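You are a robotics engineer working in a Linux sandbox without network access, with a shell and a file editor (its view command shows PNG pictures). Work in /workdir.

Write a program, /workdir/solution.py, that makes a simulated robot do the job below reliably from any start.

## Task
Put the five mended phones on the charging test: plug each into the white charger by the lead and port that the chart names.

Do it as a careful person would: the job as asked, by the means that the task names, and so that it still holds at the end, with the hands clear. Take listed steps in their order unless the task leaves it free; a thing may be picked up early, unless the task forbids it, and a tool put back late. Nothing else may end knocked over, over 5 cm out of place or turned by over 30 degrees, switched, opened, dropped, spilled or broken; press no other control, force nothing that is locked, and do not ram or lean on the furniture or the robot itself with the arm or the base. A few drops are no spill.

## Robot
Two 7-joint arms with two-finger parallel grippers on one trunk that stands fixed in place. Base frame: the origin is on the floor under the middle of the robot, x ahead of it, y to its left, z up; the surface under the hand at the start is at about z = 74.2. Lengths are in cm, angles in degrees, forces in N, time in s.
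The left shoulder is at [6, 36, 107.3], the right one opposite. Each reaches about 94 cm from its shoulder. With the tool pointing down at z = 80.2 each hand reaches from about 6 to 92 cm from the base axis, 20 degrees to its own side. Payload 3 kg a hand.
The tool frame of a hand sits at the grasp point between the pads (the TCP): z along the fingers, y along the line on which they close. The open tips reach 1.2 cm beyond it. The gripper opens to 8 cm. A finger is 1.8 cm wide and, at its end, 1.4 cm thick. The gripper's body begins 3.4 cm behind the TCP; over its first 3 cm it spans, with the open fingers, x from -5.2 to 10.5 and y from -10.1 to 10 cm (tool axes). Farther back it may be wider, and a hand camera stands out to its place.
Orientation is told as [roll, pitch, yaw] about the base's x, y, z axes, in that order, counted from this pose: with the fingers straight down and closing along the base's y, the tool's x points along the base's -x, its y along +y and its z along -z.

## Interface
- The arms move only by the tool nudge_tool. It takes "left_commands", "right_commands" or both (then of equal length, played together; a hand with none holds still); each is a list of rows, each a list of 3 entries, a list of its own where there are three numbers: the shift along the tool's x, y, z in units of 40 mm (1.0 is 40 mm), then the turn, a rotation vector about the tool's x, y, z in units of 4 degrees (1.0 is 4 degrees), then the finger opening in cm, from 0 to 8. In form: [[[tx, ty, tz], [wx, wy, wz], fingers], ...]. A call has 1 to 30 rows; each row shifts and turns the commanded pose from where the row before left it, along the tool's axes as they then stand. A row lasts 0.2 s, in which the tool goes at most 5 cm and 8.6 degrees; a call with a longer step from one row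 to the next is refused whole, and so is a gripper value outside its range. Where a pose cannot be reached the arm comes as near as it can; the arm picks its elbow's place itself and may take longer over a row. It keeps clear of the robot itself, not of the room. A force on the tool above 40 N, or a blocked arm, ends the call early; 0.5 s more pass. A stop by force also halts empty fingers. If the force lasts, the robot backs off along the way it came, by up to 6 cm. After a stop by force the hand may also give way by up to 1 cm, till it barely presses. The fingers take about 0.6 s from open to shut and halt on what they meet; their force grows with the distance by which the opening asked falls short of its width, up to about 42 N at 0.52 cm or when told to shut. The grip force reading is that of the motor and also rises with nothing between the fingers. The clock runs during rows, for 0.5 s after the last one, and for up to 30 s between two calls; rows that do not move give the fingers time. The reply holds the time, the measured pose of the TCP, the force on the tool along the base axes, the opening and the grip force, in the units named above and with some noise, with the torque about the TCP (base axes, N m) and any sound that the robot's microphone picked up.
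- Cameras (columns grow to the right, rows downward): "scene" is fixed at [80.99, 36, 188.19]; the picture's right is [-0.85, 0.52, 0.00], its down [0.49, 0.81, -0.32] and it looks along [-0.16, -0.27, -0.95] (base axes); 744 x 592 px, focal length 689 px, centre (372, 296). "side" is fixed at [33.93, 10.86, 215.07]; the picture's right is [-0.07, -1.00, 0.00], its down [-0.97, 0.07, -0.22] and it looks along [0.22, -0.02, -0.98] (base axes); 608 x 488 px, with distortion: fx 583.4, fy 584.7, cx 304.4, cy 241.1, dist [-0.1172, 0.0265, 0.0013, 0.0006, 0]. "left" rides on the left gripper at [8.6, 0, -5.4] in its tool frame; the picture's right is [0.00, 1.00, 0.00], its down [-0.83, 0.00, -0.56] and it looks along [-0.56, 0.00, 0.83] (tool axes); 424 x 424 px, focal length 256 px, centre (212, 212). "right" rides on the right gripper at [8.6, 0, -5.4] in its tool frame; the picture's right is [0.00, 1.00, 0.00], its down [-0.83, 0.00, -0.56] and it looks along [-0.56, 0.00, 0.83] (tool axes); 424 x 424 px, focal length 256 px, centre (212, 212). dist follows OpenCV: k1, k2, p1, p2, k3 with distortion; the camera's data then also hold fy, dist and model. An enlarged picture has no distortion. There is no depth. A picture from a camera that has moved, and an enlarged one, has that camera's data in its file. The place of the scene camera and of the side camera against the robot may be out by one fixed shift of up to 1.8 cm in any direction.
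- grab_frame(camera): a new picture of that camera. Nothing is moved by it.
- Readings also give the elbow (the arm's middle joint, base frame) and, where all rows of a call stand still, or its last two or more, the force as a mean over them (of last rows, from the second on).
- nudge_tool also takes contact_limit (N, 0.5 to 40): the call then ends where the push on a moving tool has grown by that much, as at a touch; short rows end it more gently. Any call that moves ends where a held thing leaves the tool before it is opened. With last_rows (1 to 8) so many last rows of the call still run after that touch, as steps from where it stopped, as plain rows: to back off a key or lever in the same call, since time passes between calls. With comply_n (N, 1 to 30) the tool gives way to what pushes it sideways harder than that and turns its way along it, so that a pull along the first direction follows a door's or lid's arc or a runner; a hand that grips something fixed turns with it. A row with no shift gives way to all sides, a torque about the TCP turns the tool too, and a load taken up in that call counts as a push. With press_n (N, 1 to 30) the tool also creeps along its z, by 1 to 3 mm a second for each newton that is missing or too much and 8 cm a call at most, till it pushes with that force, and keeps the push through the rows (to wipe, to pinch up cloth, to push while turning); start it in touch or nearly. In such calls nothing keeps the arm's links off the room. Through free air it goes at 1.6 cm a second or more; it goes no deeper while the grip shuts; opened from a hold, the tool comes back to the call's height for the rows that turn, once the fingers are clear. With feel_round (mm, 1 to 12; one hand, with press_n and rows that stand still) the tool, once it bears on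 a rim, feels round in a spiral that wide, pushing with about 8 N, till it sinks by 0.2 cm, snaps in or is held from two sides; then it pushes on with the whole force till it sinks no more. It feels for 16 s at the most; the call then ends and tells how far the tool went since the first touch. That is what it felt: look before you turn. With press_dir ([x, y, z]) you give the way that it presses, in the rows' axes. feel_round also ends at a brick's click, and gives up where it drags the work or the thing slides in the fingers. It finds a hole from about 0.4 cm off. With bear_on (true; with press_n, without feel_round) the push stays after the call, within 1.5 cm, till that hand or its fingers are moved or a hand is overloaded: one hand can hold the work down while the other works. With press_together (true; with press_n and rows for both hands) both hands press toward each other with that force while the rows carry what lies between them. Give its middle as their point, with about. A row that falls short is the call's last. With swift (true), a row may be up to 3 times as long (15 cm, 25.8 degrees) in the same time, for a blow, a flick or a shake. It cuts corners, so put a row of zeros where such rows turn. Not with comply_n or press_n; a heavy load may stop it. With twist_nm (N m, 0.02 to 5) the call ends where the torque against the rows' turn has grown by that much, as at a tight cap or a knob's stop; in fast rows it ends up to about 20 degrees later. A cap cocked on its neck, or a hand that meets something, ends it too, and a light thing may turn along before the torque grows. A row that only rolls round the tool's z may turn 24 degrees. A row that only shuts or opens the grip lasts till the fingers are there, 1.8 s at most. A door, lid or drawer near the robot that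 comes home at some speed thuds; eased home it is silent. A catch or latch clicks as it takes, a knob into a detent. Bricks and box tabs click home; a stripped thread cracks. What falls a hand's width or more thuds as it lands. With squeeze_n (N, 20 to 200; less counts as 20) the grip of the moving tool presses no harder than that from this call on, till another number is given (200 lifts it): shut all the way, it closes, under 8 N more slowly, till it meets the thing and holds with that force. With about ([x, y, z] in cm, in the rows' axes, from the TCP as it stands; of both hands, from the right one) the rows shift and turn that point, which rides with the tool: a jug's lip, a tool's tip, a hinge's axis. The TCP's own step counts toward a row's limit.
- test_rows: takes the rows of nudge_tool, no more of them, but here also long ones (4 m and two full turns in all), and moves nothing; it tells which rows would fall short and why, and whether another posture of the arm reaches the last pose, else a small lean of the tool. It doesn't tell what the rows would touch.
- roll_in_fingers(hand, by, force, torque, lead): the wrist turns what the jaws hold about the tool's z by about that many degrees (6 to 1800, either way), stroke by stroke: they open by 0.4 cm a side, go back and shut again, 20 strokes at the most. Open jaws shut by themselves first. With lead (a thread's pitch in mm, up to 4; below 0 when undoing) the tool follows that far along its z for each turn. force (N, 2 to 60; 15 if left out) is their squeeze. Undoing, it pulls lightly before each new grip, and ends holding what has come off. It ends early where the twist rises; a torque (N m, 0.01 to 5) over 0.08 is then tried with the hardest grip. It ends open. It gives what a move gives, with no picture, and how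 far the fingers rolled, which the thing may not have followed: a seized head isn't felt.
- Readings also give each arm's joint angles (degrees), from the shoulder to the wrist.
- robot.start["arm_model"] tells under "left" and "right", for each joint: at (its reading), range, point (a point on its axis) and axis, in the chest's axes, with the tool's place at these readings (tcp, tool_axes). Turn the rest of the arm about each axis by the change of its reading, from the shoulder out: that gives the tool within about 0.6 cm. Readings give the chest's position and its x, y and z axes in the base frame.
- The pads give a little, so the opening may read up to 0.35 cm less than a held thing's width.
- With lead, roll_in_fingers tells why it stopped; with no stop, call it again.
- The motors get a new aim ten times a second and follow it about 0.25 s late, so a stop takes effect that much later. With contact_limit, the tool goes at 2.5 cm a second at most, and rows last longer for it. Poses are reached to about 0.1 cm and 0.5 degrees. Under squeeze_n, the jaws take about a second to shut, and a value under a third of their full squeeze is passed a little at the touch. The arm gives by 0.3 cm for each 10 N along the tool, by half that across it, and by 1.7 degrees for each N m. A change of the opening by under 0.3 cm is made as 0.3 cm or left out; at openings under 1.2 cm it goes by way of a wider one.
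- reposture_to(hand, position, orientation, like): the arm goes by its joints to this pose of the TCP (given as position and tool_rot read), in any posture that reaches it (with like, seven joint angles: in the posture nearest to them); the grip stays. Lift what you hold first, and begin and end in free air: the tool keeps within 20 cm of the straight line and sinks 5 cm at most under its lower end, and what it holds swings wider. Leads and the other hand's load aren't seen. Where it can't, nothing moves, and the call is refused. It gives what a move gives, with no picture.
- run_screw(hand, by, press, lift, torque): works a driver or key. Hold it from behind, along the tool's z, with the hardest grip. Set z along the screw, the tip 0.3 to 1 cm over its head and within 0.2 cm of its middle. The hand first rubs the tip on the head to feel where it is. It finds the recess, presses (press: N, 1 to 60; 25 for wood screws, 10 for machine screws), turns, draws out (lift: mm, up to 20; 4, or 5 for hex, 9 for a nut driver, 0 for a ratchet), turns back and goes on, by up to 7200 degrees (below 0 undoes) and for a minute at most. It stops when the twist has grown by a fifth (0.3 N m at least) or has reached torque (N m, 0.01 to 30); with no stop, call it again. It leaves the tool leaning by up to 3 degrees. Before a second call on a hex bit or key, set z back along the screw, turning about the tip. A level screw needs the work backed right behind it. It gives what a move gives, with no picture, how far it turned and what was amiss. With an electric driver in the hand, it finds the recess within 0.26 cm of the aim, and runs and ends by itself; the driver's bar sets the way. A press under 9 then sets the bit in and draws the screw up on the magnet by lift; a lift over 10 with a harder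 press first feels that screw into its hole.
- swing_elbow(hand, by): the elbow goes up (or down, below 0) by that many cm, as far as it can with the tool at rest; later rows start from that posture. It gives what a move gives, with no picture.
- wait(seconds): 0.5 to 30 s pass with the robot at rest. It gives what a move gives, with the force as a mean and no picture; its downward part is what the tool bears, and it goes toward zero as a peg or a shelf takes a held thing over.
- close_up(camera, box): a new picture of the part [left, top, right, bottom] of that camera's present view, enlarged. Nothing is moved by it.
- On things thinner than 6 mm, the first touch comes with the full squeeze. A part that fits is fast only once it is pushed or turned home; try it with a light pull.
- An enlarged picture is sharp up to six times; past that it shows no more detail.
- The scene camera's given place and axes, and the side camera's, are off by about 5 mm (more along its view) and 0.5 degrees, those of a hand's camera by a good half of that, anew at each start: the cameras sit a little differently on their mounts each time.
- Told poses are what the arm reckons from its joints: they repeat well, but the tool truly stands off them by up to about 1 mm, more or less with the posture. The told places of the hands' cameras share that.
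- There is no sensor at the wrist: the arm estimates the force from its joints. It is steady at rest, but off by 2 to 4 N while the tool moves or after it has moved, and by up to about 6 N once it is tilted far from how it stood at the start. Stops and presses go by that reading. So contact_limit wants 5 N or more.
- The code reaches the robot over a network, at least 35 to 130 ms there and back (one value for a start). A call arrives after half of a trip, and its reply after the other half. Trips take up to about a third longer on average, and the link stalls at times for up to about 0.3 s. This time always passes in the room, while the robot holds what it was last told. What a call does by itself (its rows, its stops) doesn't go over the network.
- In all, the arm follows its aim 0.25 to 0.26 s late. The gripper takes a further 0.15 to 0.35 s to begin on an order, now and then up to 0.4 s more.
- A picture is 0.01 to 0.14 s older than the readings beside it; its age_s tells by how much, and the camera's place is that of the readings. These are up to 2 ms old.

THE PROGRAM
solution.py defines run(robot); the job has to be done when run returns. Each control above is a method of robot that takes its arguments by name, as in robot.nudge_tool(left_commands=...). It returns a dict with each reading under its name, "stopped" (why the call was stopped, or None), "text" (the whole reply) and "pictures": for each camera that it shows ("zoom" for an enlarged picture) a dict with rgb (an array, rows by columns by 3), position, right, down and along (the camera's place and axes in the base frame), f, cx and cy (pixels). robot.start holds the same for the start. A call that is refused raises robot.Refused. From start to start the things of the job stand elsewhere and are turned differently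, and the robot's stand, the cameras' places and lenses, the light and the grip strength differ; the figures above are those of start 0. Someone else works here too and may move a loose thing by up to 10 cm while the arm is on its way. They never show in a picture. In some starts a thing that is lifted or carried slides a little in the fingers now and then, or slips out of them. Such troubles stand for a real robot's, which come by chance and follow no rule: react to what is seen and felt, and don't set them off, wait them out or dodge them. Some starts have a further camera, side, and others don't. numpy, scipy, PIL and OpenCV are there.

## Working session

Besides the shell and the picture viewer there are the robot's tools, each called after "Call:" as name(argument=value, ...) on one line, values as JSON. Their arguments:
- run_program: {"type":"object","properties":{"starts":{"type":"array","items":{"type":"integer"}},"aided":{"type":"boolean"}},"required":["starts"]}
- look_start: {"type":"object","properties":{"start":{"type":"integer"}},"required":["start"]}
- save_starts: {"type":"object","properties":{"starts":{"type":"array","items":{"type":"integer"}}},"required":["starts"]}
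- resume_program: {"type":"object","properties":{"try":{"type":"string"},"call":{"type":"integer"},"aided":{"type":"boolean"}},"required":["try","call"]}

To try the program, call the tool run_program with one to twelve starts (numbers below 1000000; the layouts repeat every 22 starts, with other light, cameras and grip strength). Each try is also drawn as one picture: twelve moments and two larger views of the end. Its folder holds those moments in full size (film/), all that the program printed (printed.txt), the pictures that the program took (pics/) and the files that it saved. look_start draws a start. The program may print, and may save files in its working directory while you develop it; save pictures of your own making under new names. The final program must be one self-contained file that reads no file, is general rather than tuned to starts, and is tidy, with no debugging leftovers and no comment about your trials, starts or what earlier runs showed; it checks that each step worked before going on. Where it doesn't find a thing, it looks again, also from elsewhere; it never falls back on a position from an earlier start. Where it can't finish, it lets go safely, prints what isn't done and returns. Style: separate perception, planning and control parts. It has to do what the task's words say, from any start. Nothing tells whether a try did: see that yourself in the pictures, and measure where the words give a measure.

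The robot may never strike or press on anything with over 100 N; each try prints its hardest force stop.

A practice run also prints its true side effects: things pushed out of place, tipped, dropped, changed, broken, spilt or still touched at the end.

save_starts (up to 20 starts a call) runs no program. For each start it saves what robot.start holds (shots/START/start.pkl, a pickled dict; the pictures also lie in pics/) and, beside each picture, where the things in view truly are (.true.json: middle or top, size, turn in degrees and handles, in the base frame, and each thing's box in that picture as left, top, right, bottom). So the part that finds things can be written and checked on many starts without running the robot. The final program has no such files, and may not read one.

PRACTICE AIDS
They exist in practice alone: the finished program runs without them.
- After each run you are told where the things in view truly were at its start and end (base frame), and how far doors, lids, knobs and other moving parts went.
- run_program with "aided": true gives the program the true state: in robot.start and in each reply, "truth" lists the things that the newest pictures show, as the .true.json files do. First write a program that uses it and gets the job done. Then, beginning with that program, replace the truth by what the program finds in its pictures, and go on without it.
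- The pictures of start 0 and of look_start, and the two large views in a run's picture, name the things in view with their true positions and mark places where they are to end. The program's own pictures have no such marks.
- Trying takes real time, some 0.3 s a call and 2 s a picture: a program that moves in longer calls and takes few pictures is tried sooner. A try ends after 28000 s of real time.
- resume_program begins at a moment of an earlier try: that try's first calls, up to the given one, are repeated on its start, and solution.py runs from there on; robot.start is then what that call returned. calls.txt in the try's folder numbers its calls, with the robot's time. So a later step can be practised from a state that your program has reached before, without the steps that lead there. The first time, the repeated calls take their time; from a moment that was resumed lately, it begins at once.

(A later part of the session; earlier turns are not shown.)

View /workdir/v/m0.png

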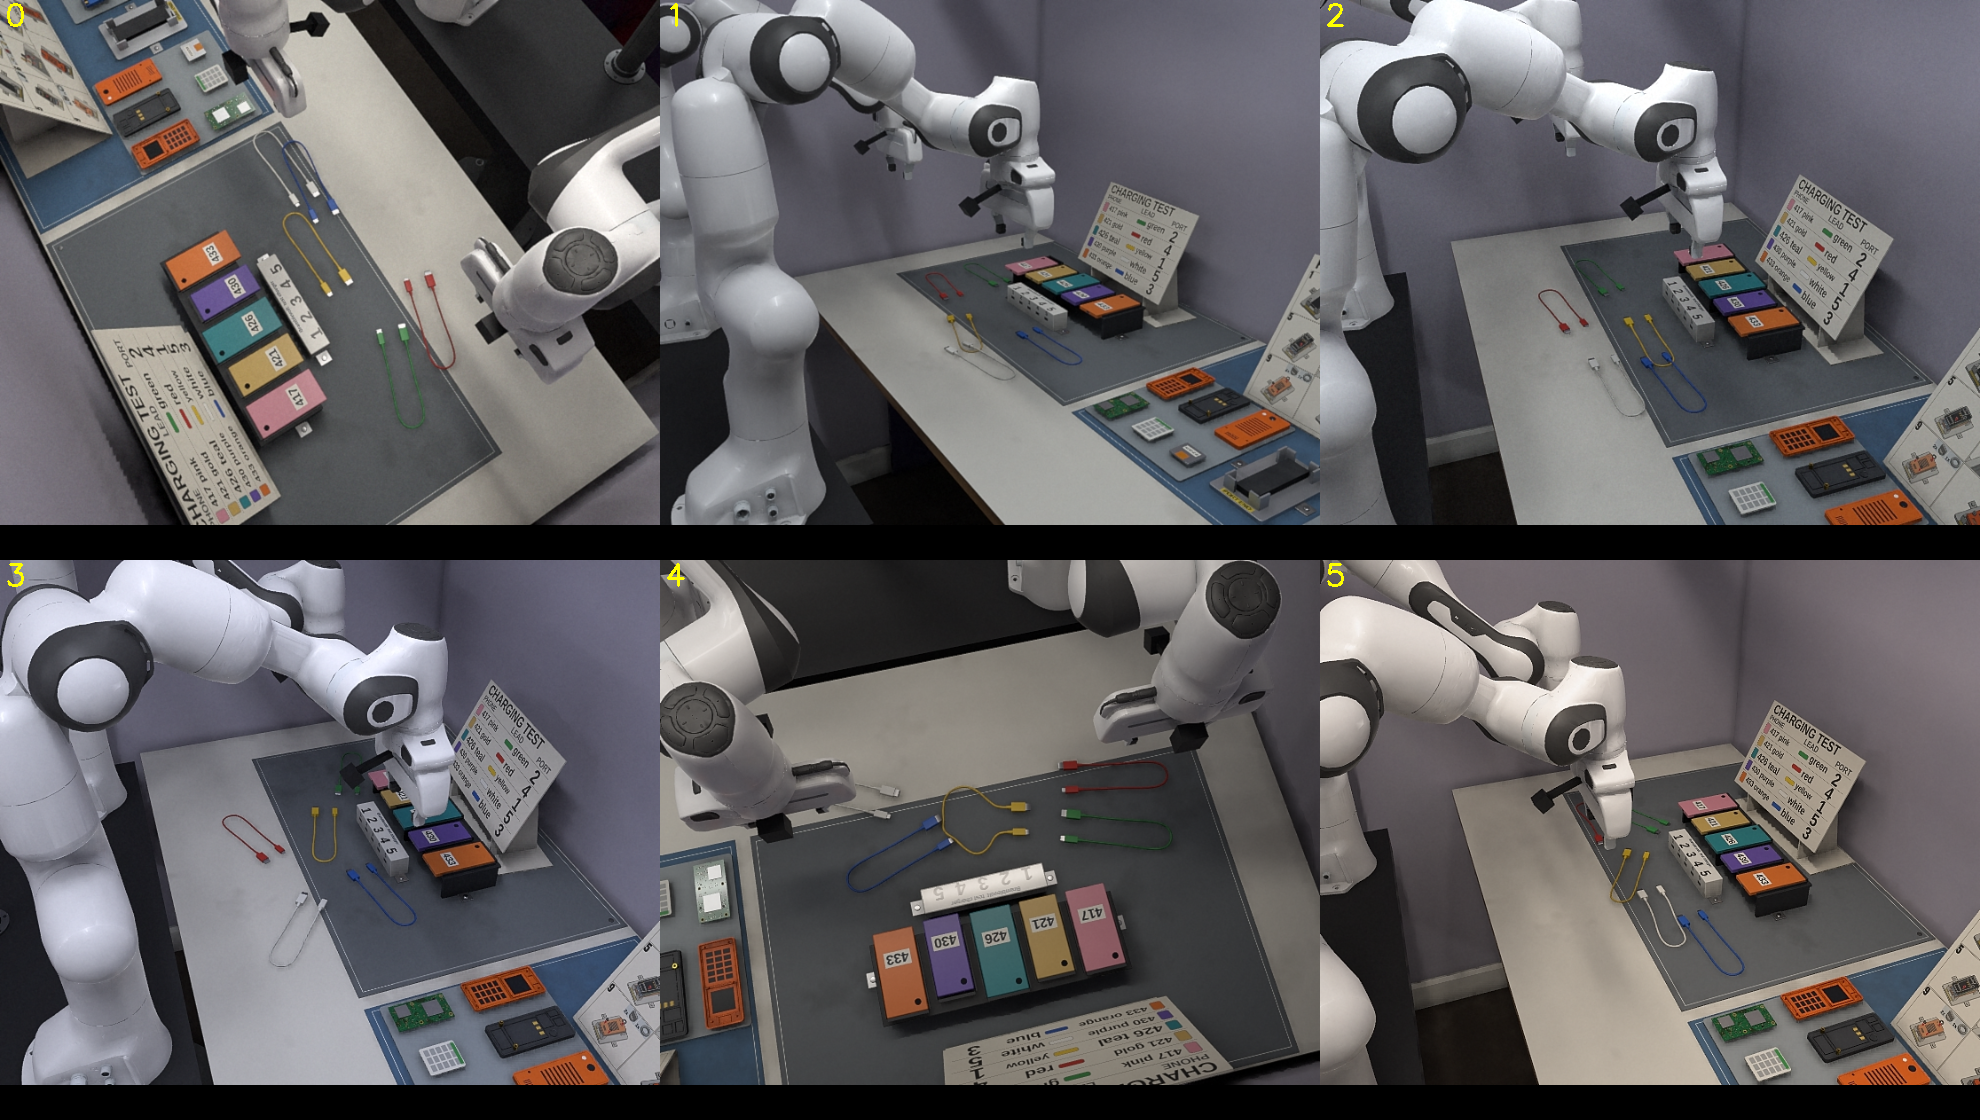

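View /workdir/v/m6.png

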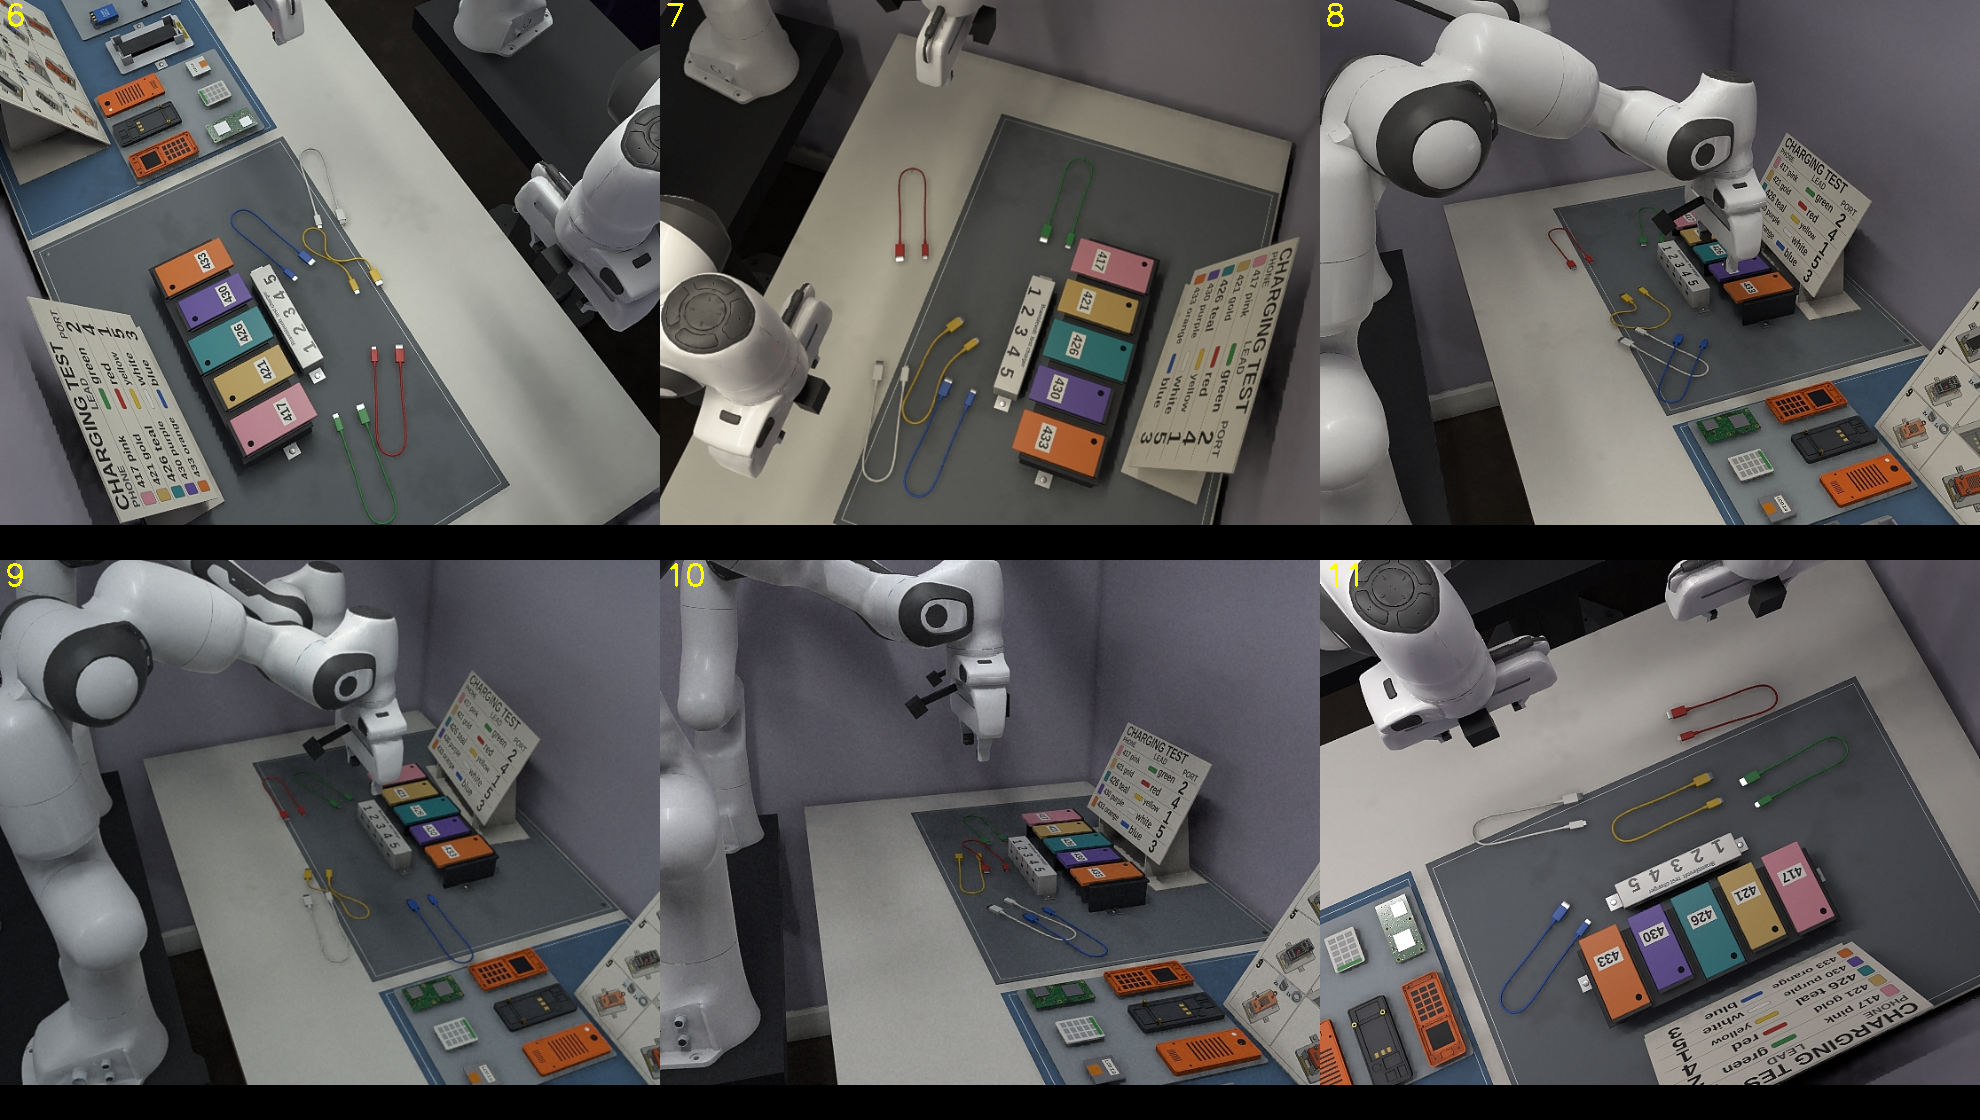

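View /workdir/v/m12.png

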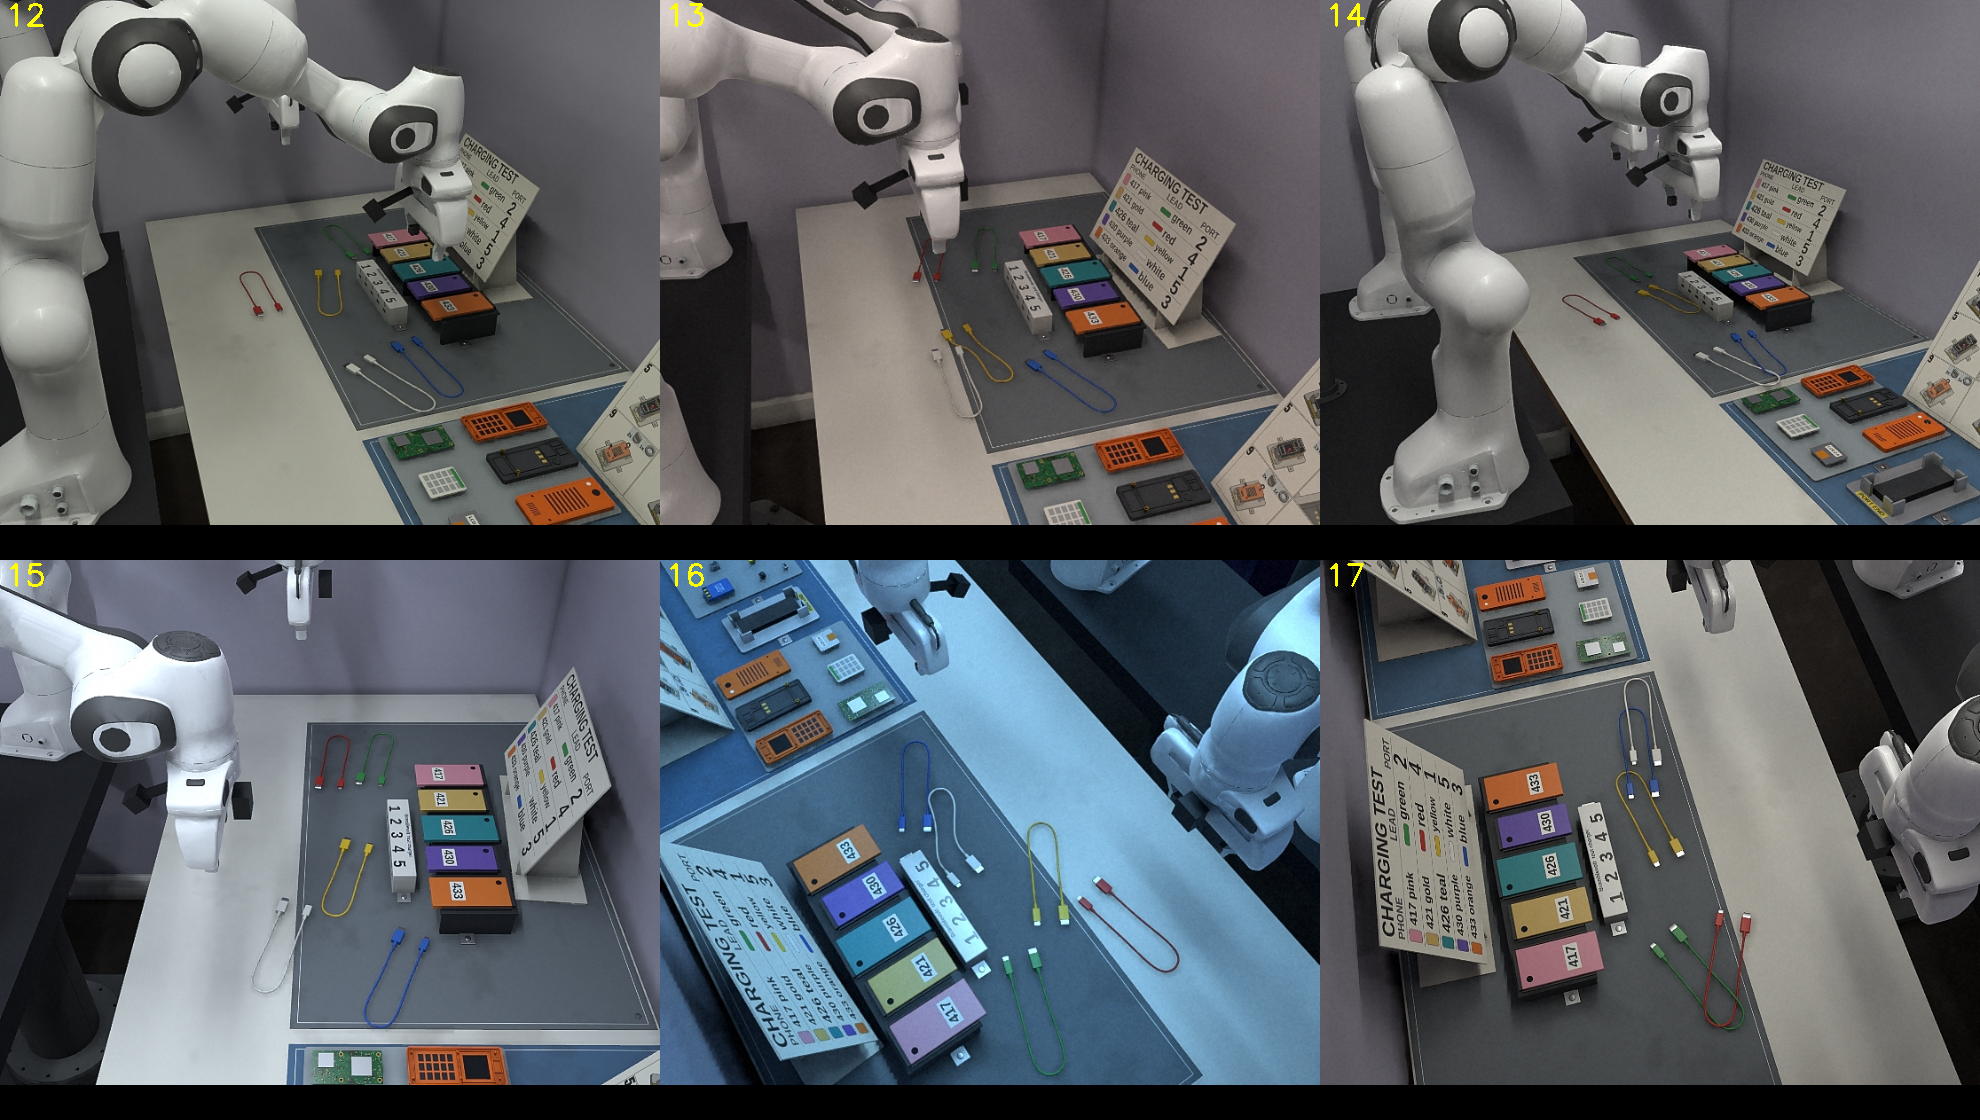

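View /workdir/v/m18.png

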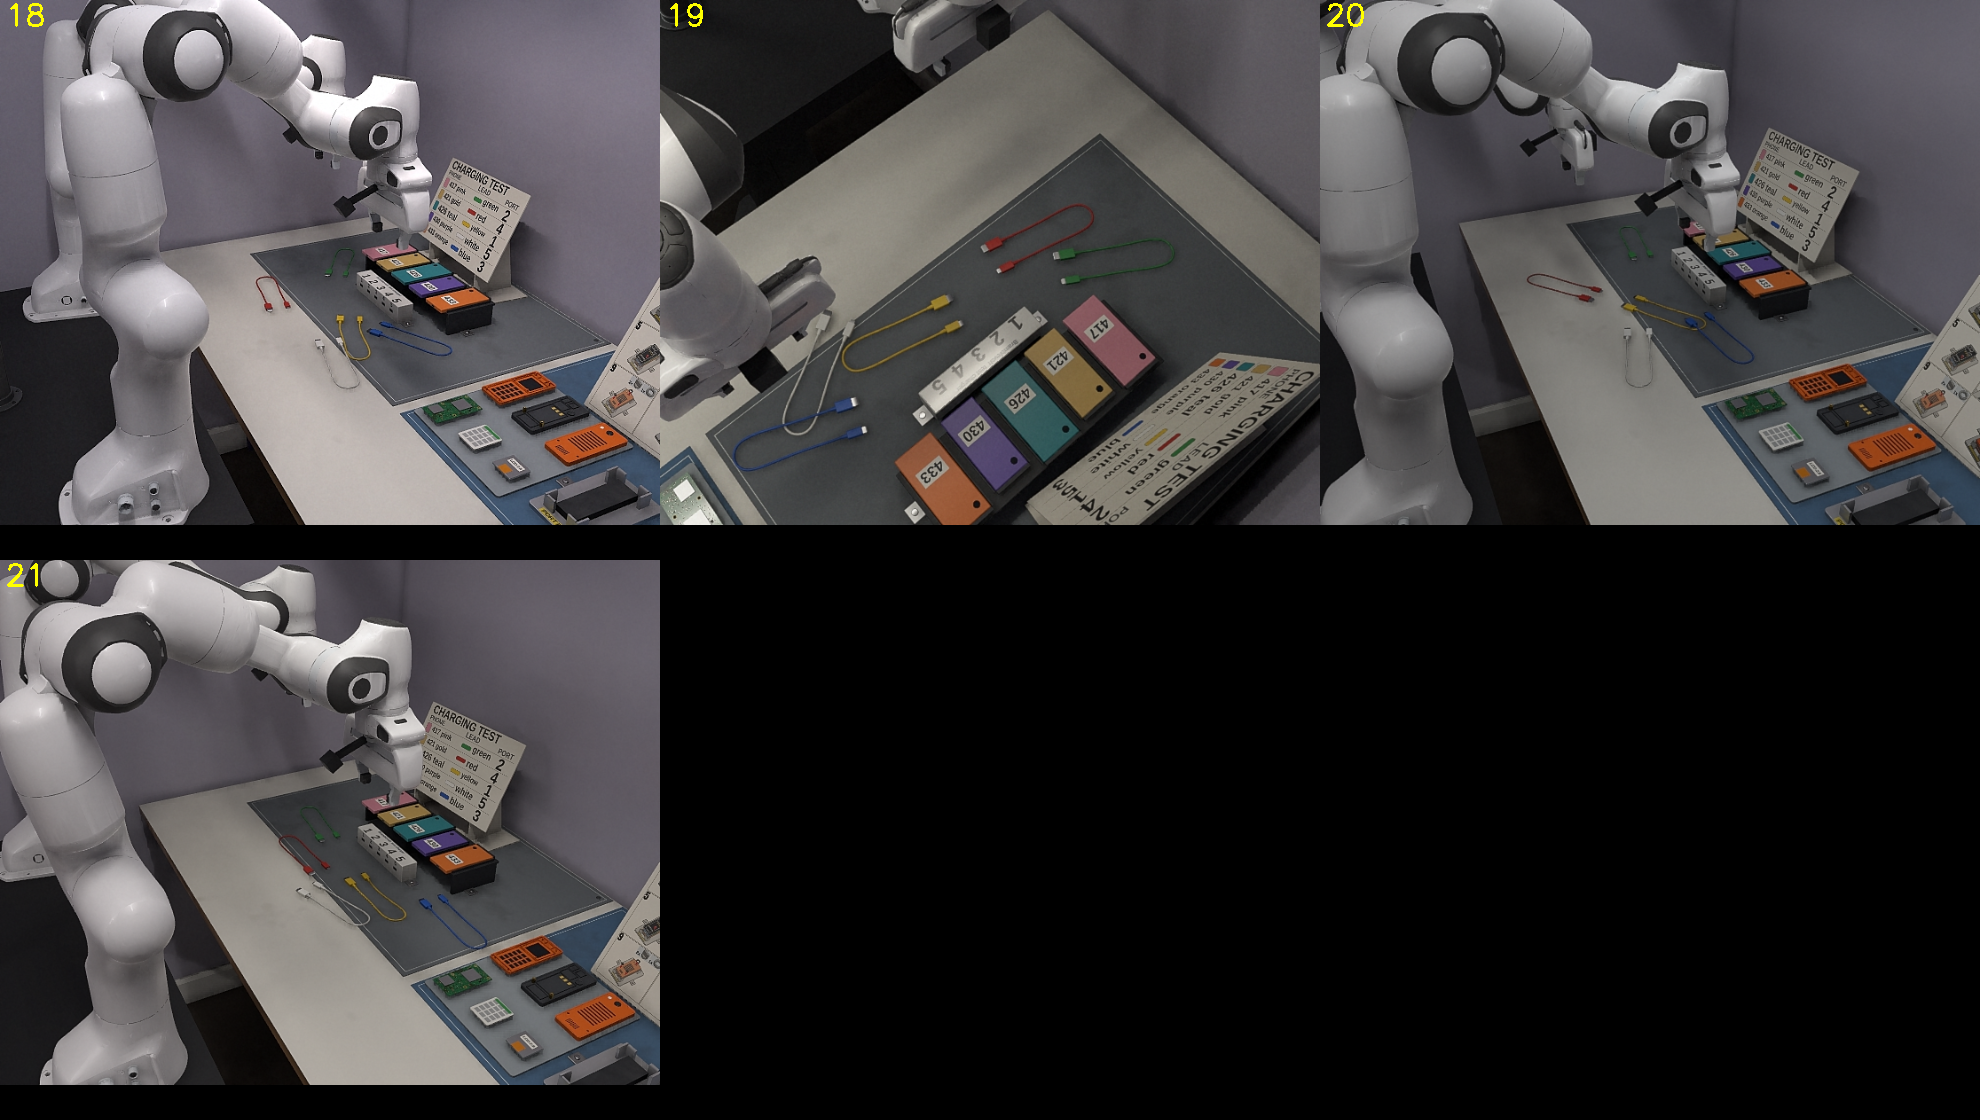

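```bash
cd /workdir; cat > dev/tr.py <<'E'
import json,glob
def truth(s):
    T={}
    for f in sorted(glob.glob(f'/workdir/shots/{s}/pics/*.true.json')):
        for t in json.load(open(f))['things']: T[t['name']]=t
    return T
if __name__=='__main__':
    names=set()
    for s in range(22):
        T=truth(s); names|=set(T)
        o=f'{s}: '
        p=T.get('mended phone'); 
        if p: o+=f"ph {p['centre']} {p['yaw']} | "
        for c in ['green','red','yellow','white','blue']:
            for n,t in T.items():
                if c in n and 'plug' in n: o+=f"{n[0]}{c[0]} {t['centre'][0]:.0f},{t['centre'][1]:.0f},{t['centre'][2]:.1f},{t['yaw']:.0f}{'' if t['tilt']==90 else ' T%d'%t['tilt']}; "
        print(o)
    print(names)
E
python3 dev/tr.py
```

```text
0: ph [82.5, -6.2, 80.0] -90.0 | lg 57,24,74.6,160; og 61,22,74.5,160; lr 47,18,74.4,164; sr 51,16,74.3,163; ly 61,9,74.6,2; oy 65,9,74.5,2; lw 57,-10,74.6,1; sw 61,-10,74.5,1; lb 55,-5,74.6,-7; ob 60,-5,74.5,-7; 
1: lg 78,20,74.6,-178; og 82,20,74.5,-178; lr 63,19,74.6,172; sr 67,18,74.5,172; ly 58,7,74.5,-18 T91; oy 63,6,74.5,-18; lw 51,-7,74.4,10; sw 56,-6,74.4,11 T86; lb 68,-9,74.6,3; ob 73,-9,74.5,3; 
2: ph [82.5, -6.2, 80.0] -90.0 | lg 58,24,74.6,-170; og 62,25,74.5,-170; lr 46,12,74.4,-171; sr 51,13,74.3,-171; ly 60,11,74.6,0; oy 64,11,74.5,0; lw 49,-1,74.4,3; sw 53,-1,74.3,4; lb 59,-4,74.6,7; ob 63,-4,74.6,7 T87; 
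3: ph [72.5, 14.2, 80.0] -90.0 | lg 60,21,74.6,157; og 64,19,74.5,157; lr 38,2,74.4,-159; sr 42,4,74.3,-159; ly 53,15,74.6,-19; oy 57,13,74.5,-19; lw 42,-12,74.4,-39; sw 45,-14,74.5,-39; lb 54,-8,74.6,12; ob 58,-7,74.5,12; 
4: ph [72.5, -6.2, 80.0] -90.0 | lg 53,26,74.6,161; og 57,25,74.5,161; lr 44,28,74.6,170 T89; sr 48,27,74.5,170; ly 50,18,74.6,-13; oy 54,17,74.5,-13; lw 42,-3,74.4,-27; sw 46,-5,74.5,-27; lb 49,3,74.6,19; ob 53,4,74.6,18; 
5: ph [87.5, 24.2, 80.0] -90.0 | lg 75,26,74.6,-148; og 79,28,74.5,-147; lr 62,27,74.6,175; sr 65,28,74.5,-177; ly 66,20,74.6,-32; oy 70,17,74.5,-32; lw 64,5,74.6,1; sw 68,5,74.5,3; lb 68,-6,74.6,5; ob 73,-6,74.5,5; 
6: lg 74,25,74.6,169; og 78,24,74.5,169; lr 63,19,74.6,152; sr 67,17,74.5,152; ly 59,4,74.6,-6; oy 64,4,74.5,-6; lw 58,-10,74.5,-15 T91; sw 63,-11,74.5,-15; lb 68,-5,74.6,18; ob 72,-4,74.5,18; 
7: lg 70,19,74.6,-179; og 74,19,74.5,-179; lr 47,7,74.4,-158; sr 51,9,74.3,-158; ly 61,-2,74.6,-33; oy 65,-4,74.5,-33; lw 52,-14,74.4,14; sw 56,-13,74.5,14; lb 63,-12,74.6,-4; ob 67,-13,74.5,-4; 
8: lg 70,32,74.6,164; og 74,30,74.5,164; lr 52,28,74.4,-174; sr 56,29,74.5,-174; ly 59,12,74.6,16; oy 63,13,74.5,16; lw 54,-2,74.6,31 T89; sw 58,0,74.5,32; lb 64,-4,74.6,-37 T87; ob 68,-8,74.6,-39 T86; 
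9: ph [77.5, 14.2, 80.0] -90.0 | lg 63,15,74.6,-159; og 67,17,74.5,-159; lr 50,15,74.6,-177; sr 54,15,74.5,-177; ly 48,-6,74.4,-20; oy 52,-7,74.5,-20; lw 45,-14,74.4,-6; sw 50,-14,74.5,-6; lb 64,-22,74.6,2; ob 69,-22,74.5,2; 
10: ph [77.5, 14.2, 80.0] -90.0 | lg 63,17,74.6,-174; og 67,17,74.5,-174; lr 59,2,74.6,172; sr 63,2,74.5,172; ly 55,11,74.6,-12; oy 59,10,74.5,-12; lw 56,-14,74.6,30; sw 59,-12,74.5,31; lb 61,-19,74.6,20 T89; ob 65,-18,74.5,23; 
11: ph [82.5, -16.2, 80.0] -90.0 | lg 63,16,74.6,-176; og 68,17,74.5,-176; lr 48,10,74.4,175; sr 52,10,74.3,175; ly 60,10,74.6,0; oy 64,10,74.5,0; lw 54,-11,74.6,-12 T91; sw 58,-12,74.5,-12; lb 70,-20,74.6,30; ob 74,-18,74.5,30; 
12: ph [77.5, -16.2, 80.0] -90.0 | lg 68,18,74.6,-172; og 72,19,74.5,-172; lr 42,2,74.4,-177; sr 46,2,74.3,-177; ly 58,13,74.6,-16; oy 62,12,74.5,-16; lw 54,-22,74.6,26; sw 58,-20,74.5,26; lb 64,-18,74.6,8; ob 69,-18,74.5,8; 
13: ph [82.5, 14.2, 80.0] -90.0 | lg 65,14,74.6,164; og 70,13,74.5,164; lr 52,14,74.4,161 T88; sr 56,13,74.5,161; ly 54,-7,74.6,11; oy 58,-6,74.5,11; lw 51,-12,74.4,1; sw 56,-12,74.5,2; lb 68,-20,74.6,27; ob 72,-18,74.5,27; 
14: ph [77.5, 19.2, 80.0] -90.0 | lg 58,24,74.6,-171; og 63,24,74.5,-171; lr 41,5,74.4,-166; sr 46,6,74.3,-166; ly 56,15,74.6,30; oy 60,18,74.5,30; lw 54,-19,74.6,20; sw 59,-18,74.5,21; lb 65,-14,74.6,-9; ob 69,-14,74.5,-8; 
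15: lg 71,20,74.6,168; og 75,19,74.5,168; lr 62,19,74.6,173; sr 67,18,74.5,173; ly 68,1,74.6,-15; oy 72,-0,74.5,-15; lw 57,-14,74.4,-15; sw 61,-15,74.5,-15; lb 76,-20,74.6,-23; ob 80,-22,74.5,-23; 
16: lg 65,28,74.6,161; og 69,27,74.5,161; lr 48,24,74.4,-169; sr 52,25,74.3,-169; ly 57,25,74.6,-30; oy 60,23,74.5,-30; lw 64,10,74.6,7; sw 68,10,74.5,7; lb 66,-1,74.6,-32; ob 70,-4,74.5,-32; 
17: lg 68,28,74.6,-154; og 72,30,74.5,-154; lr 57,29,74.4,155 T88; sr 61,28,74.6,153 T89; ly 64,14,74.6,11; oy 69,15,74.5,11; lw 63,-4,74.6,-8; sw 68,-5,74.6,-8 T89; lb 65,2,74.6,-7; ob 70,2,74.6,-6 T86; 
18: ph [77.5, 19.2, 80.0] -90.0 | lg 63,24,74.6,145; og 66,22,74.5,145; lr 42,13,74.4,171; sr 47,13,74.3,171; ly 55,1,74.6,-28; oy 59,-1,74.5,-28; lw 46,-7,74.4,-12; sw 50,-8,74.5,-12; lb 59,-8,74.6,29; ob 63,-5,74.5,29; 
19: ph [82.5, -16.2, 80.0] -90.0 | lg 67,20,74.6,150; og 71,18,74.5,150; lr 58,13,74.6,168; sr 63,12,74.5,168; ly 61,1,74.6,-14; oy 65,-0,74.5,-14; lw 51,-14,74.4,32 T88; sw 55,-12,74.5,30; lb 64,-20,74.6,-21 T87; ob 68,-21,74.5,-22; 
20: lg 64,26,74.6,171; og 68,25,74.5,171; lr 47,12,74.4,-141; sr 50,15,74.3,-141; ly 54,5,74.6,35; oy 58,7,74.5,35; lw 50,-4,74.4,-22; sw 54,-6,74.6,-22; lb 64,-5,74.6,5 T87; ob 68,-5,74.5,6; 
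21: ph [82.5, 14.2, 80.0] -90.0 | lg 63,14,74.6,173; og 67,14,74.5,173; lr 54,2,74.6,-178; sr 58,2,74.5,-178; ly 60,-6,74.6,2; oy 64,-5,74.5,-4; lw 49,-5,74.4,16; sw 53,-4,74.4,17 T88; lb 70,-20,74.6,-2; ob 75,-20,74.5,-2; 
{'oval green plug', 'large white plug', 'small white plug', 'oval blue plug', 'large yellow plug', 'main board', 'white lead', 'large red plug', 'green lead', 'large green plug', 'oval yellow plug', 'small red plug', 'large blue plug', 'blue lead', 'red lead', 'mended phone', 'yellow lead'}
```

```bash
cd /workdir; cat > dev/base.py <<'E'
import time, pickle
import numpy as np, cv2
from scipy.spatial.transform import Rotation as Rot
DOWN = np.diag([-1.0, 1.0, -1.0])
def rpy(r,p,y): return Rot.from_euler('xyz',[r,p,y],degrees=True).as_matrix()@DOWN
class Bot:
    def __init__(s, robot):
        s.r=robot; s.last=robot.start; s.n=0
    def pose(s,h):
        return np.array(s.last[h+'_position'],float), rpy(*s.last[h+'_tool_rot'])
    def rows(s,p,R,p1,R1,f,step=4.0,turn=7.5):
        rv=Rot.from_matrix(R.T@R1).as_rotvec()
        n=int(max(1,np.ceil(np.linalg.norm(p1-p)/step),np.ceil(np.degrees(np.linalg.norm(rv))/turn)))
        out=[]
        for i in range(n):
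            Ri=R@Rot.from_rotvec(rv*i/n).as_matrix()
            out.append([(Ri.T@(p1-p)/n/4).tolist(),(np.degrees(rv)/n/4).tolist(),f])
        return out
    def go(s,h,p1,R1=None,f=8,step=4.0,turn=7.5,**k):
        p,R=s.pose(h)
        if R1 is None: R1=R
        rows=s.rows(p,R,np.array(p1,float),R1,f,step,turn)
        for i in range(0,len(rows),30):
            t=time.time()
            s.last=s.r.nudge_tool(**{h+'_commands':rows[i:i+30]},**k)
            L=s.last
            print('go',h,np.round(p1,2),'->',L[h+'_position'],L[h+'_tool_rot'],'F',L[h+'_force'],'open',L[h+'_opening'],L[h+'_grip_force'],L['stopped'],'t',L['t'],list(L.get('pictures',{})),'%.1fs'%(time.time()-t))
            if L['stopped']: break
        return s.last
    def snap(s,cam,name,box=None):
        t=time.time()
        r=s.r.grab_frame(camera=cam) if box is None else s.r.close_up(camera=cam,box=[int(b) for b in box])
        pic=r['pictures'][cam if box is None else 'zoom']
        cv2.imwrite(name+'.png',pic['rgb'][...,::-1].copy())
        pickle.dump((pic,{k:v for k,v in s.last.items() if k not in('pictures',)}),open(name+'.pkl','wb'))
        print('snap',name,pic['rgb'].shape,pic['f'],pic['cx'],pic['cy'],pic['position'],list(r.keys())[:30] if s.n==0 else '','%.1fs'%(time.time()-t)); s.n+=1
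        return pic
E
cat dev/base.py > solution.py; cat >> solution.py <<'E'
def run(robot):
    b=Bot(robot)
    print(robot.start.get('truth'))
    b.go('left',[45,45,105],rpy(0,0,0))
    print(b.last['text'])
    b.go('right',[62,9,95],rpy(0,0,0))
    b.snap('right','a0')
    b.go('right',[64,9,82],rpy(0,0,0))
    b.snap('right','a1')
    b.go('right',[65,9,77.5],rpy(0,0,0))
    b.snap('right','a2')
    b.snap('right','a2z',[106,106,318,318])
    b.snap('right','a2zz',[177,177,247,247])
    b.go('right',[63,9,84],rpy(0,-20,0))
    b.snap('right','a3')
    b.snap('right','a3z',[106,106,318,318])
    b.go('right',[72,9,82],rpy(0,0,0))
    b.snap('right','a4')
    b.snap('right','a4z',[160,160,264,264])
    b.go('right',[72,1.4,82],rpy(0,0,0))
    b.snap('right','a5z',[160,160,264,264])
    b.go('right',[63,8,84],rpy(0,0,0))
    b.go('right',[63,8,80],rpy(0,0,90))
    b.snap('right','a6')
    b.go('right',[63,8,95],rpy(0,0,0))
    b.snap('scene','s0')
    b.snap('side','s1')
E
```

```text
(no output)
```

Call:
run_program(starts=[0], aided=true)

```text
start 0: the program ran to its end; ended at 20 s after 23 calls; force stops 0; side effects: none; picture: runs/003_start0/film.png
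truly, at the start (base frame, cm): green lead middle [62.8, 32.6, 74.4]; large green plug middle [57.3, 23.7, 74.6], turned 160.0 degrees; oval green plug middle [61.4, 22.2, 74.5], turned 160.0 degrees; red lead middle [52.2, 26.8, 74.3]; large red plug middle [47.1, 17.6, 74.4], turned 164.0 degrees; small red plug middle [51.4, 16.4, 74.3], turned 163.0 degrees; yellow lead middle [63.4, -1.0, 74.4]; large yellow plug middle [60.8, 9.1, 74.6], turned 2.0 degrees; oval yellow plug middle [65.2, 9.2, 74.5], turned 2.0 degrees; white lead middle [59.3, -20.2, 74.4]; large white plug middle [56.7, -10.0, 74.6], turned 1.0 degrees; small white plug middle [61.1, -10.0, 74.5], turned 1.0 degrees; blue lead middle [56.1, -15.0, 74.5]; large blue plug middle [55.2, -4.7, 74.6], turned -7.0 degrees; oval blue plug middle [59.6, -5.1, 74.5], turned -7.0 degrees; mended phone middle [82.5, -6.2, 80.0], turned -90.0 degrees
truly, at the end (base frame, cm): green lead middle [62.8, 32.6, 74.4]; large green plug middle [57.3, 23.7, 74.6], turned 160.0 degrees; oval green plug middle [61.4, 22.2, 74.5], turned 160.0 degrees; red lead middle [52.2, 26.8, 74.3]; large red plug middle [47.1, 17.6, 74.4], turned 164.0 degrees; small red plug middle [51.4, 16.4, 74.3], turned 163.0 degrees; yellow lead middle [63.4, -1.0, 74.4]; large yellow plug middle [60.8, 9.1, 74.6], turned 2.0 degrees; oval yellow plug middle [65.2, 9.2, 74.5], turned 2.0 degrees; white lead middle [59.3, -20.2, 74.4]; large white plug middle [56.7, -10.0, 74.6], turned 1.0 degrees; small white plug middle [61.1, -10.0, 74.5], turned 1.0 degrees; blue lead middle [56.1, -15.0, 74.5]; large blue plug middle [55.2, -4.7, 74.6], turned -7.0 degrees; oval blue plug middle [59.6, -5.1, 74.5], turned -7.0 degrees;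 mended phone middle [82.7, 9.0, 80.0], turned -90.0 degrees
7, -24.5, -5.1, 147.1, -2.4, 57.4, -11.1]
left_elbow: [0.27, 36.01, 139.49]
right_position: [60.79, -16.0, 107.73]
right_tool_rot: [0.0, 0.0, 0.0]
right_force: [0.1, -0.5, 0.2]
right_moment: [0.09, 0.04, -0.08]
right_opening: 8.02
right_grip_force: 0.1
right_joint angles: [15.0, 5.8, 5.3, 110.3, -0.6, 63.9, 20.5]
right_elbow: [16.81, -32.31, 137.89]
left joints allow a turn about the tool's z of: [240.0, -180.0]
chest position: [0.0, -0.03, 107.29]
chest axes: [[1.0, 0.0001, 0.0001], [-0.0001, 1.0, 0.0], [-0.0001, 0.0, 1.0]]
go right [62  9 95] -> [61.98, 8.96, 95.01] [-0.2, 0.0, 0.0] F [0.1, -1.2, -0.4] open 8.02 0.0 None t 3.8 [] 0.6s
snap a0 (424, 424, 3) 256.3 212.0 212.0 [ 53.25   8.97 100.37] ['stopped', 'text', 'taken', 'truth', 'pictures'] 0.5s
go right [64  9 82] -> [64.05, 9.08, 82.04] [0.0, 0.0, 0.0] F [-1.7, -1.2, -0.1] open 8.02 0.0 None t 5.4 [] 0.5s
snap a1 (424, 424, 3) 256.3 212.0 212.0 [55.34  9.04 87.34]  0.6s
go right [65.   9.  77.5] -> [64.97, 9.01, 77.51] [0.0, 0.0, 0.0] F [-2.7, -1.0, -1.4] open 8.02 0.2 None t 6.6 [] 0.3s
snap a2 (424, 424, 3) 256.3 212.0 212.0 [56.25  8.98 82.82]  0.4s
snap a2z (424, 424, 3) 512.6 212.0 212.0 [56.24  8.97 82.82]  0.4s
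snap a2zz (424, 424, 3) 1552.5 212.0 212.0 [56.24  8.97 82.82]  0.3s
go right [63  9 84] -> [63.03, 8.85, 83.93] [0.1, -20.0, -0.2] F [0.3, -0.1, -1.2] open 8.02 0.1 None t 8.3 [] 0.4s
snap a3 (424, 424, 3) 256.3 212.0 212.0 [53.01  8.9  86.05]  0.4s
snap a3z (424, 424, 3) 512.6 212.0 212.0 [53.02  8.91 86.05]  0.4s
go right [72  9 82] -> [71.99, 9.04, 82.01] [0.0, 0.1, 0.3] F [0.4, -0.3, -0.1] open 8.02 0.0 None t 10.2 [] 0.4s
snap a4 (424, 424, 3) 256.3 212.0 212.0 [63.29  9.02 87.39]  0.3s
snap a4z (424, 424, 3) 1045.0 212.0 212.0 [63.29  9.03 87.38]  0.3s
go right [72.   1.4 82. ] -> [71.98, 1.48, 81.97] [0.2, 0.0, 0.0] F [-1.1, 0.5, -1.4] open 8.02 0.1 None t 11.5 [] 0.3s
snap a5z (424, 424, 3) 1045.0 212.0 212.0 [63.3   1.46 87.38]  0.3s
go right [63  8 84] -> [63.04, 8.03, 83.96] [0.0, -0.1, -0.1] F [-0.3, -1.0, -0.3] open 8.02 0.1 None t 13.1 [] 0.4s
go right [63  8 80] -> [63.04, 8.01, 80.06] [0.0, 0.2, 90.4] F [-0.6, 0.2, 0.7] open 8.02 0.0 None t 16.4 [] 0.9s
snap a6 (424, 424, 3) 256.3 212.0 212.0 [62.94 -0.61 85.43]  0.6s
go right [63  8 95] -> [63.05, 8.1, 95.07] [0.2, 0.0, -0.5] F [-0.2, -0.4, -0.8] open 8.02 0.1 None t 19.8 [] 0.8s
snap s0 (592, 744, 3) 688.7 372.0 296.0 [ 80.99  36.   188.19]  0.8s
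snap s1 (488, 608, 3) 583.4 304.4 241.1 [ 33.93  10.86 215.07]  0.7s
```

```bash
cd /workdir; ls runs/003_start0 runs/003_start0/*/; head -c 1500 runs/003_start0/printed.txt | tail -c 600; cat runs/003_start0/calls.txt | head -30; cat > dev/tile.py <<'E'
import sys,cv2,numpy as np
def tile(files,out,cols=3,size=600):
    ims=[]
    for f in files:
        im=cv2.imread(f) if isinstance(f,str) else f
        k=size/max(im.shape[:2]); im=cv2.resize(im,None,fx=k,fy=k,interpolation=cv2.INTER_CUBIC if k>1 else cv2.INTER_AREA)
        c=np.zeros((size,size,3),np.uint8); c[:im.shape[0],:im.shape[1]]=im[:size,:size]
        if isinstance(f,str): cv2.putText(c,f.split('/')[-1][:-4],(3,15),0,0.5,(0,255,255),1)
        ims.append(c)
    while len(ims)%cols: ims.append(np.zeros_like(ims[0]))
    cv2.imwrite(out,np.vstack([np.hstack(ims[i:i+cols]) for i in range(0,len(ims),cols)]))
if __name__=='__main__':
    tile(sys.argv[3:],'/workdir/v/t.png',int(sys.argv[1]),int(sys.argv[2]))
E
cd runs/003_start0; python3 ../../dev/tile.py 3 560 $(find . -name 'a*.png' | sort | head -9)
```

```text
runs/003_start0:
a0.pkl
a0.png
a1.pkl
a1.png
a2.pkl
a2.png
a2z.pkl
a2z.png
a2zz.pkl
a2zz.png
a3.pkl
a3.png
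a3z.pkl
a3z.png
a4.pkl
a4.png
a4z.pkl
a4z.png
a5z.pkl
a5z.png
a6.pkl
a6.png
calls.txt
film
film.png
pics
printed.txt
s0.pkl
s0.png
s1.pkl
s1.png
solution.py

runs/003_start0/film/:
00_0s.png
01_0s.png
02_5s.png
03_5s.png
04_10s.png
05_10s.png
06_16s.png
07_16s.png
08_20s.png
09_20s.png
10_20s.png
11_20s.png

runs/003_start0/pics/:
000_left.json
000_left.png
000_right.json
000_right.png
000_scene.json
000_scene.png
000_side.json
000_side.png
003_right.json
003_right.png
006_right.json
006_right.png
008_right.json
008_right.png
009_zoom.json
009_zoom.png
010_zoom.json
010_zoom.png
012_right.json
012_right.png
013_zoom.json
013_zoom.png
015_right.json
015_right.png
016_zoom.json
016_zoom.png
019_zoom.json
019_zoom.png
023_right.json
023_right.png
025_scene.json
025_scene.png
026_side.json
026_side.png
entre': [63.4, -1.0, 74.4], 'corners': [[65.1, -7.4, 74.4], [65.3, 7.0, 74.5], [60.9, 6.7, 74.6], [62.0, -7.4, 74.4]], 'top_z': 74.6}, {'name': 'large yellow plug', 'centre': [60.8, 9.1, 74.6], 'size': [1.6, 0.8, 3.3], 'yaw': 2.0, 'tilt': 90, 'foot_top_z': [74.2, 75.0]}, {'name': 'oval yellow plug', 'centre': [65.2, 9.2, 74.5], 'size': [1.2, 0.7, 2.8], 'yaw': 2.0, 'tilt': 90, 'foot_top_z': [74.2, 74.9]}, {'name': 'white lead', 'centre': [59.3, -20.2, 74.4], 'corners': [[61.1, -26.6, 74.4], [61.1, -12.2, 74.5], [56.7, -12.5, 74.6], [57.9, -26.5, 74.4]], 'top_z': 74.6}, {'name': 'large white plu1 1.6 s nudge_tool
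2 3.8 s nudge_tool
3 4.0 s grab_frame
4 5.4 s nudge_tool
5 5.5 s grab_frame
6 6.6 s nudge_tool
7 6.7 s grab_frame
8 6.9 s close_up
9 7.0 s close_up
10 8.3 s nudge_tool
11 8.4 s grab_frame
12 8.6 s close_up
13 10.2 s nudge_tool
14 10.3 s grab_frame
15 10.5 s close_up
16 11.5 s nudge_tool
17 11.7 s close_up
18 13.1 s nudge_tool
19 16.4 s nudge_tool
20 16.5 s grab_frame
21 19.8 s nudge_tool
22 19.9 s grab_frame
23 20.1 s grab_frame
```

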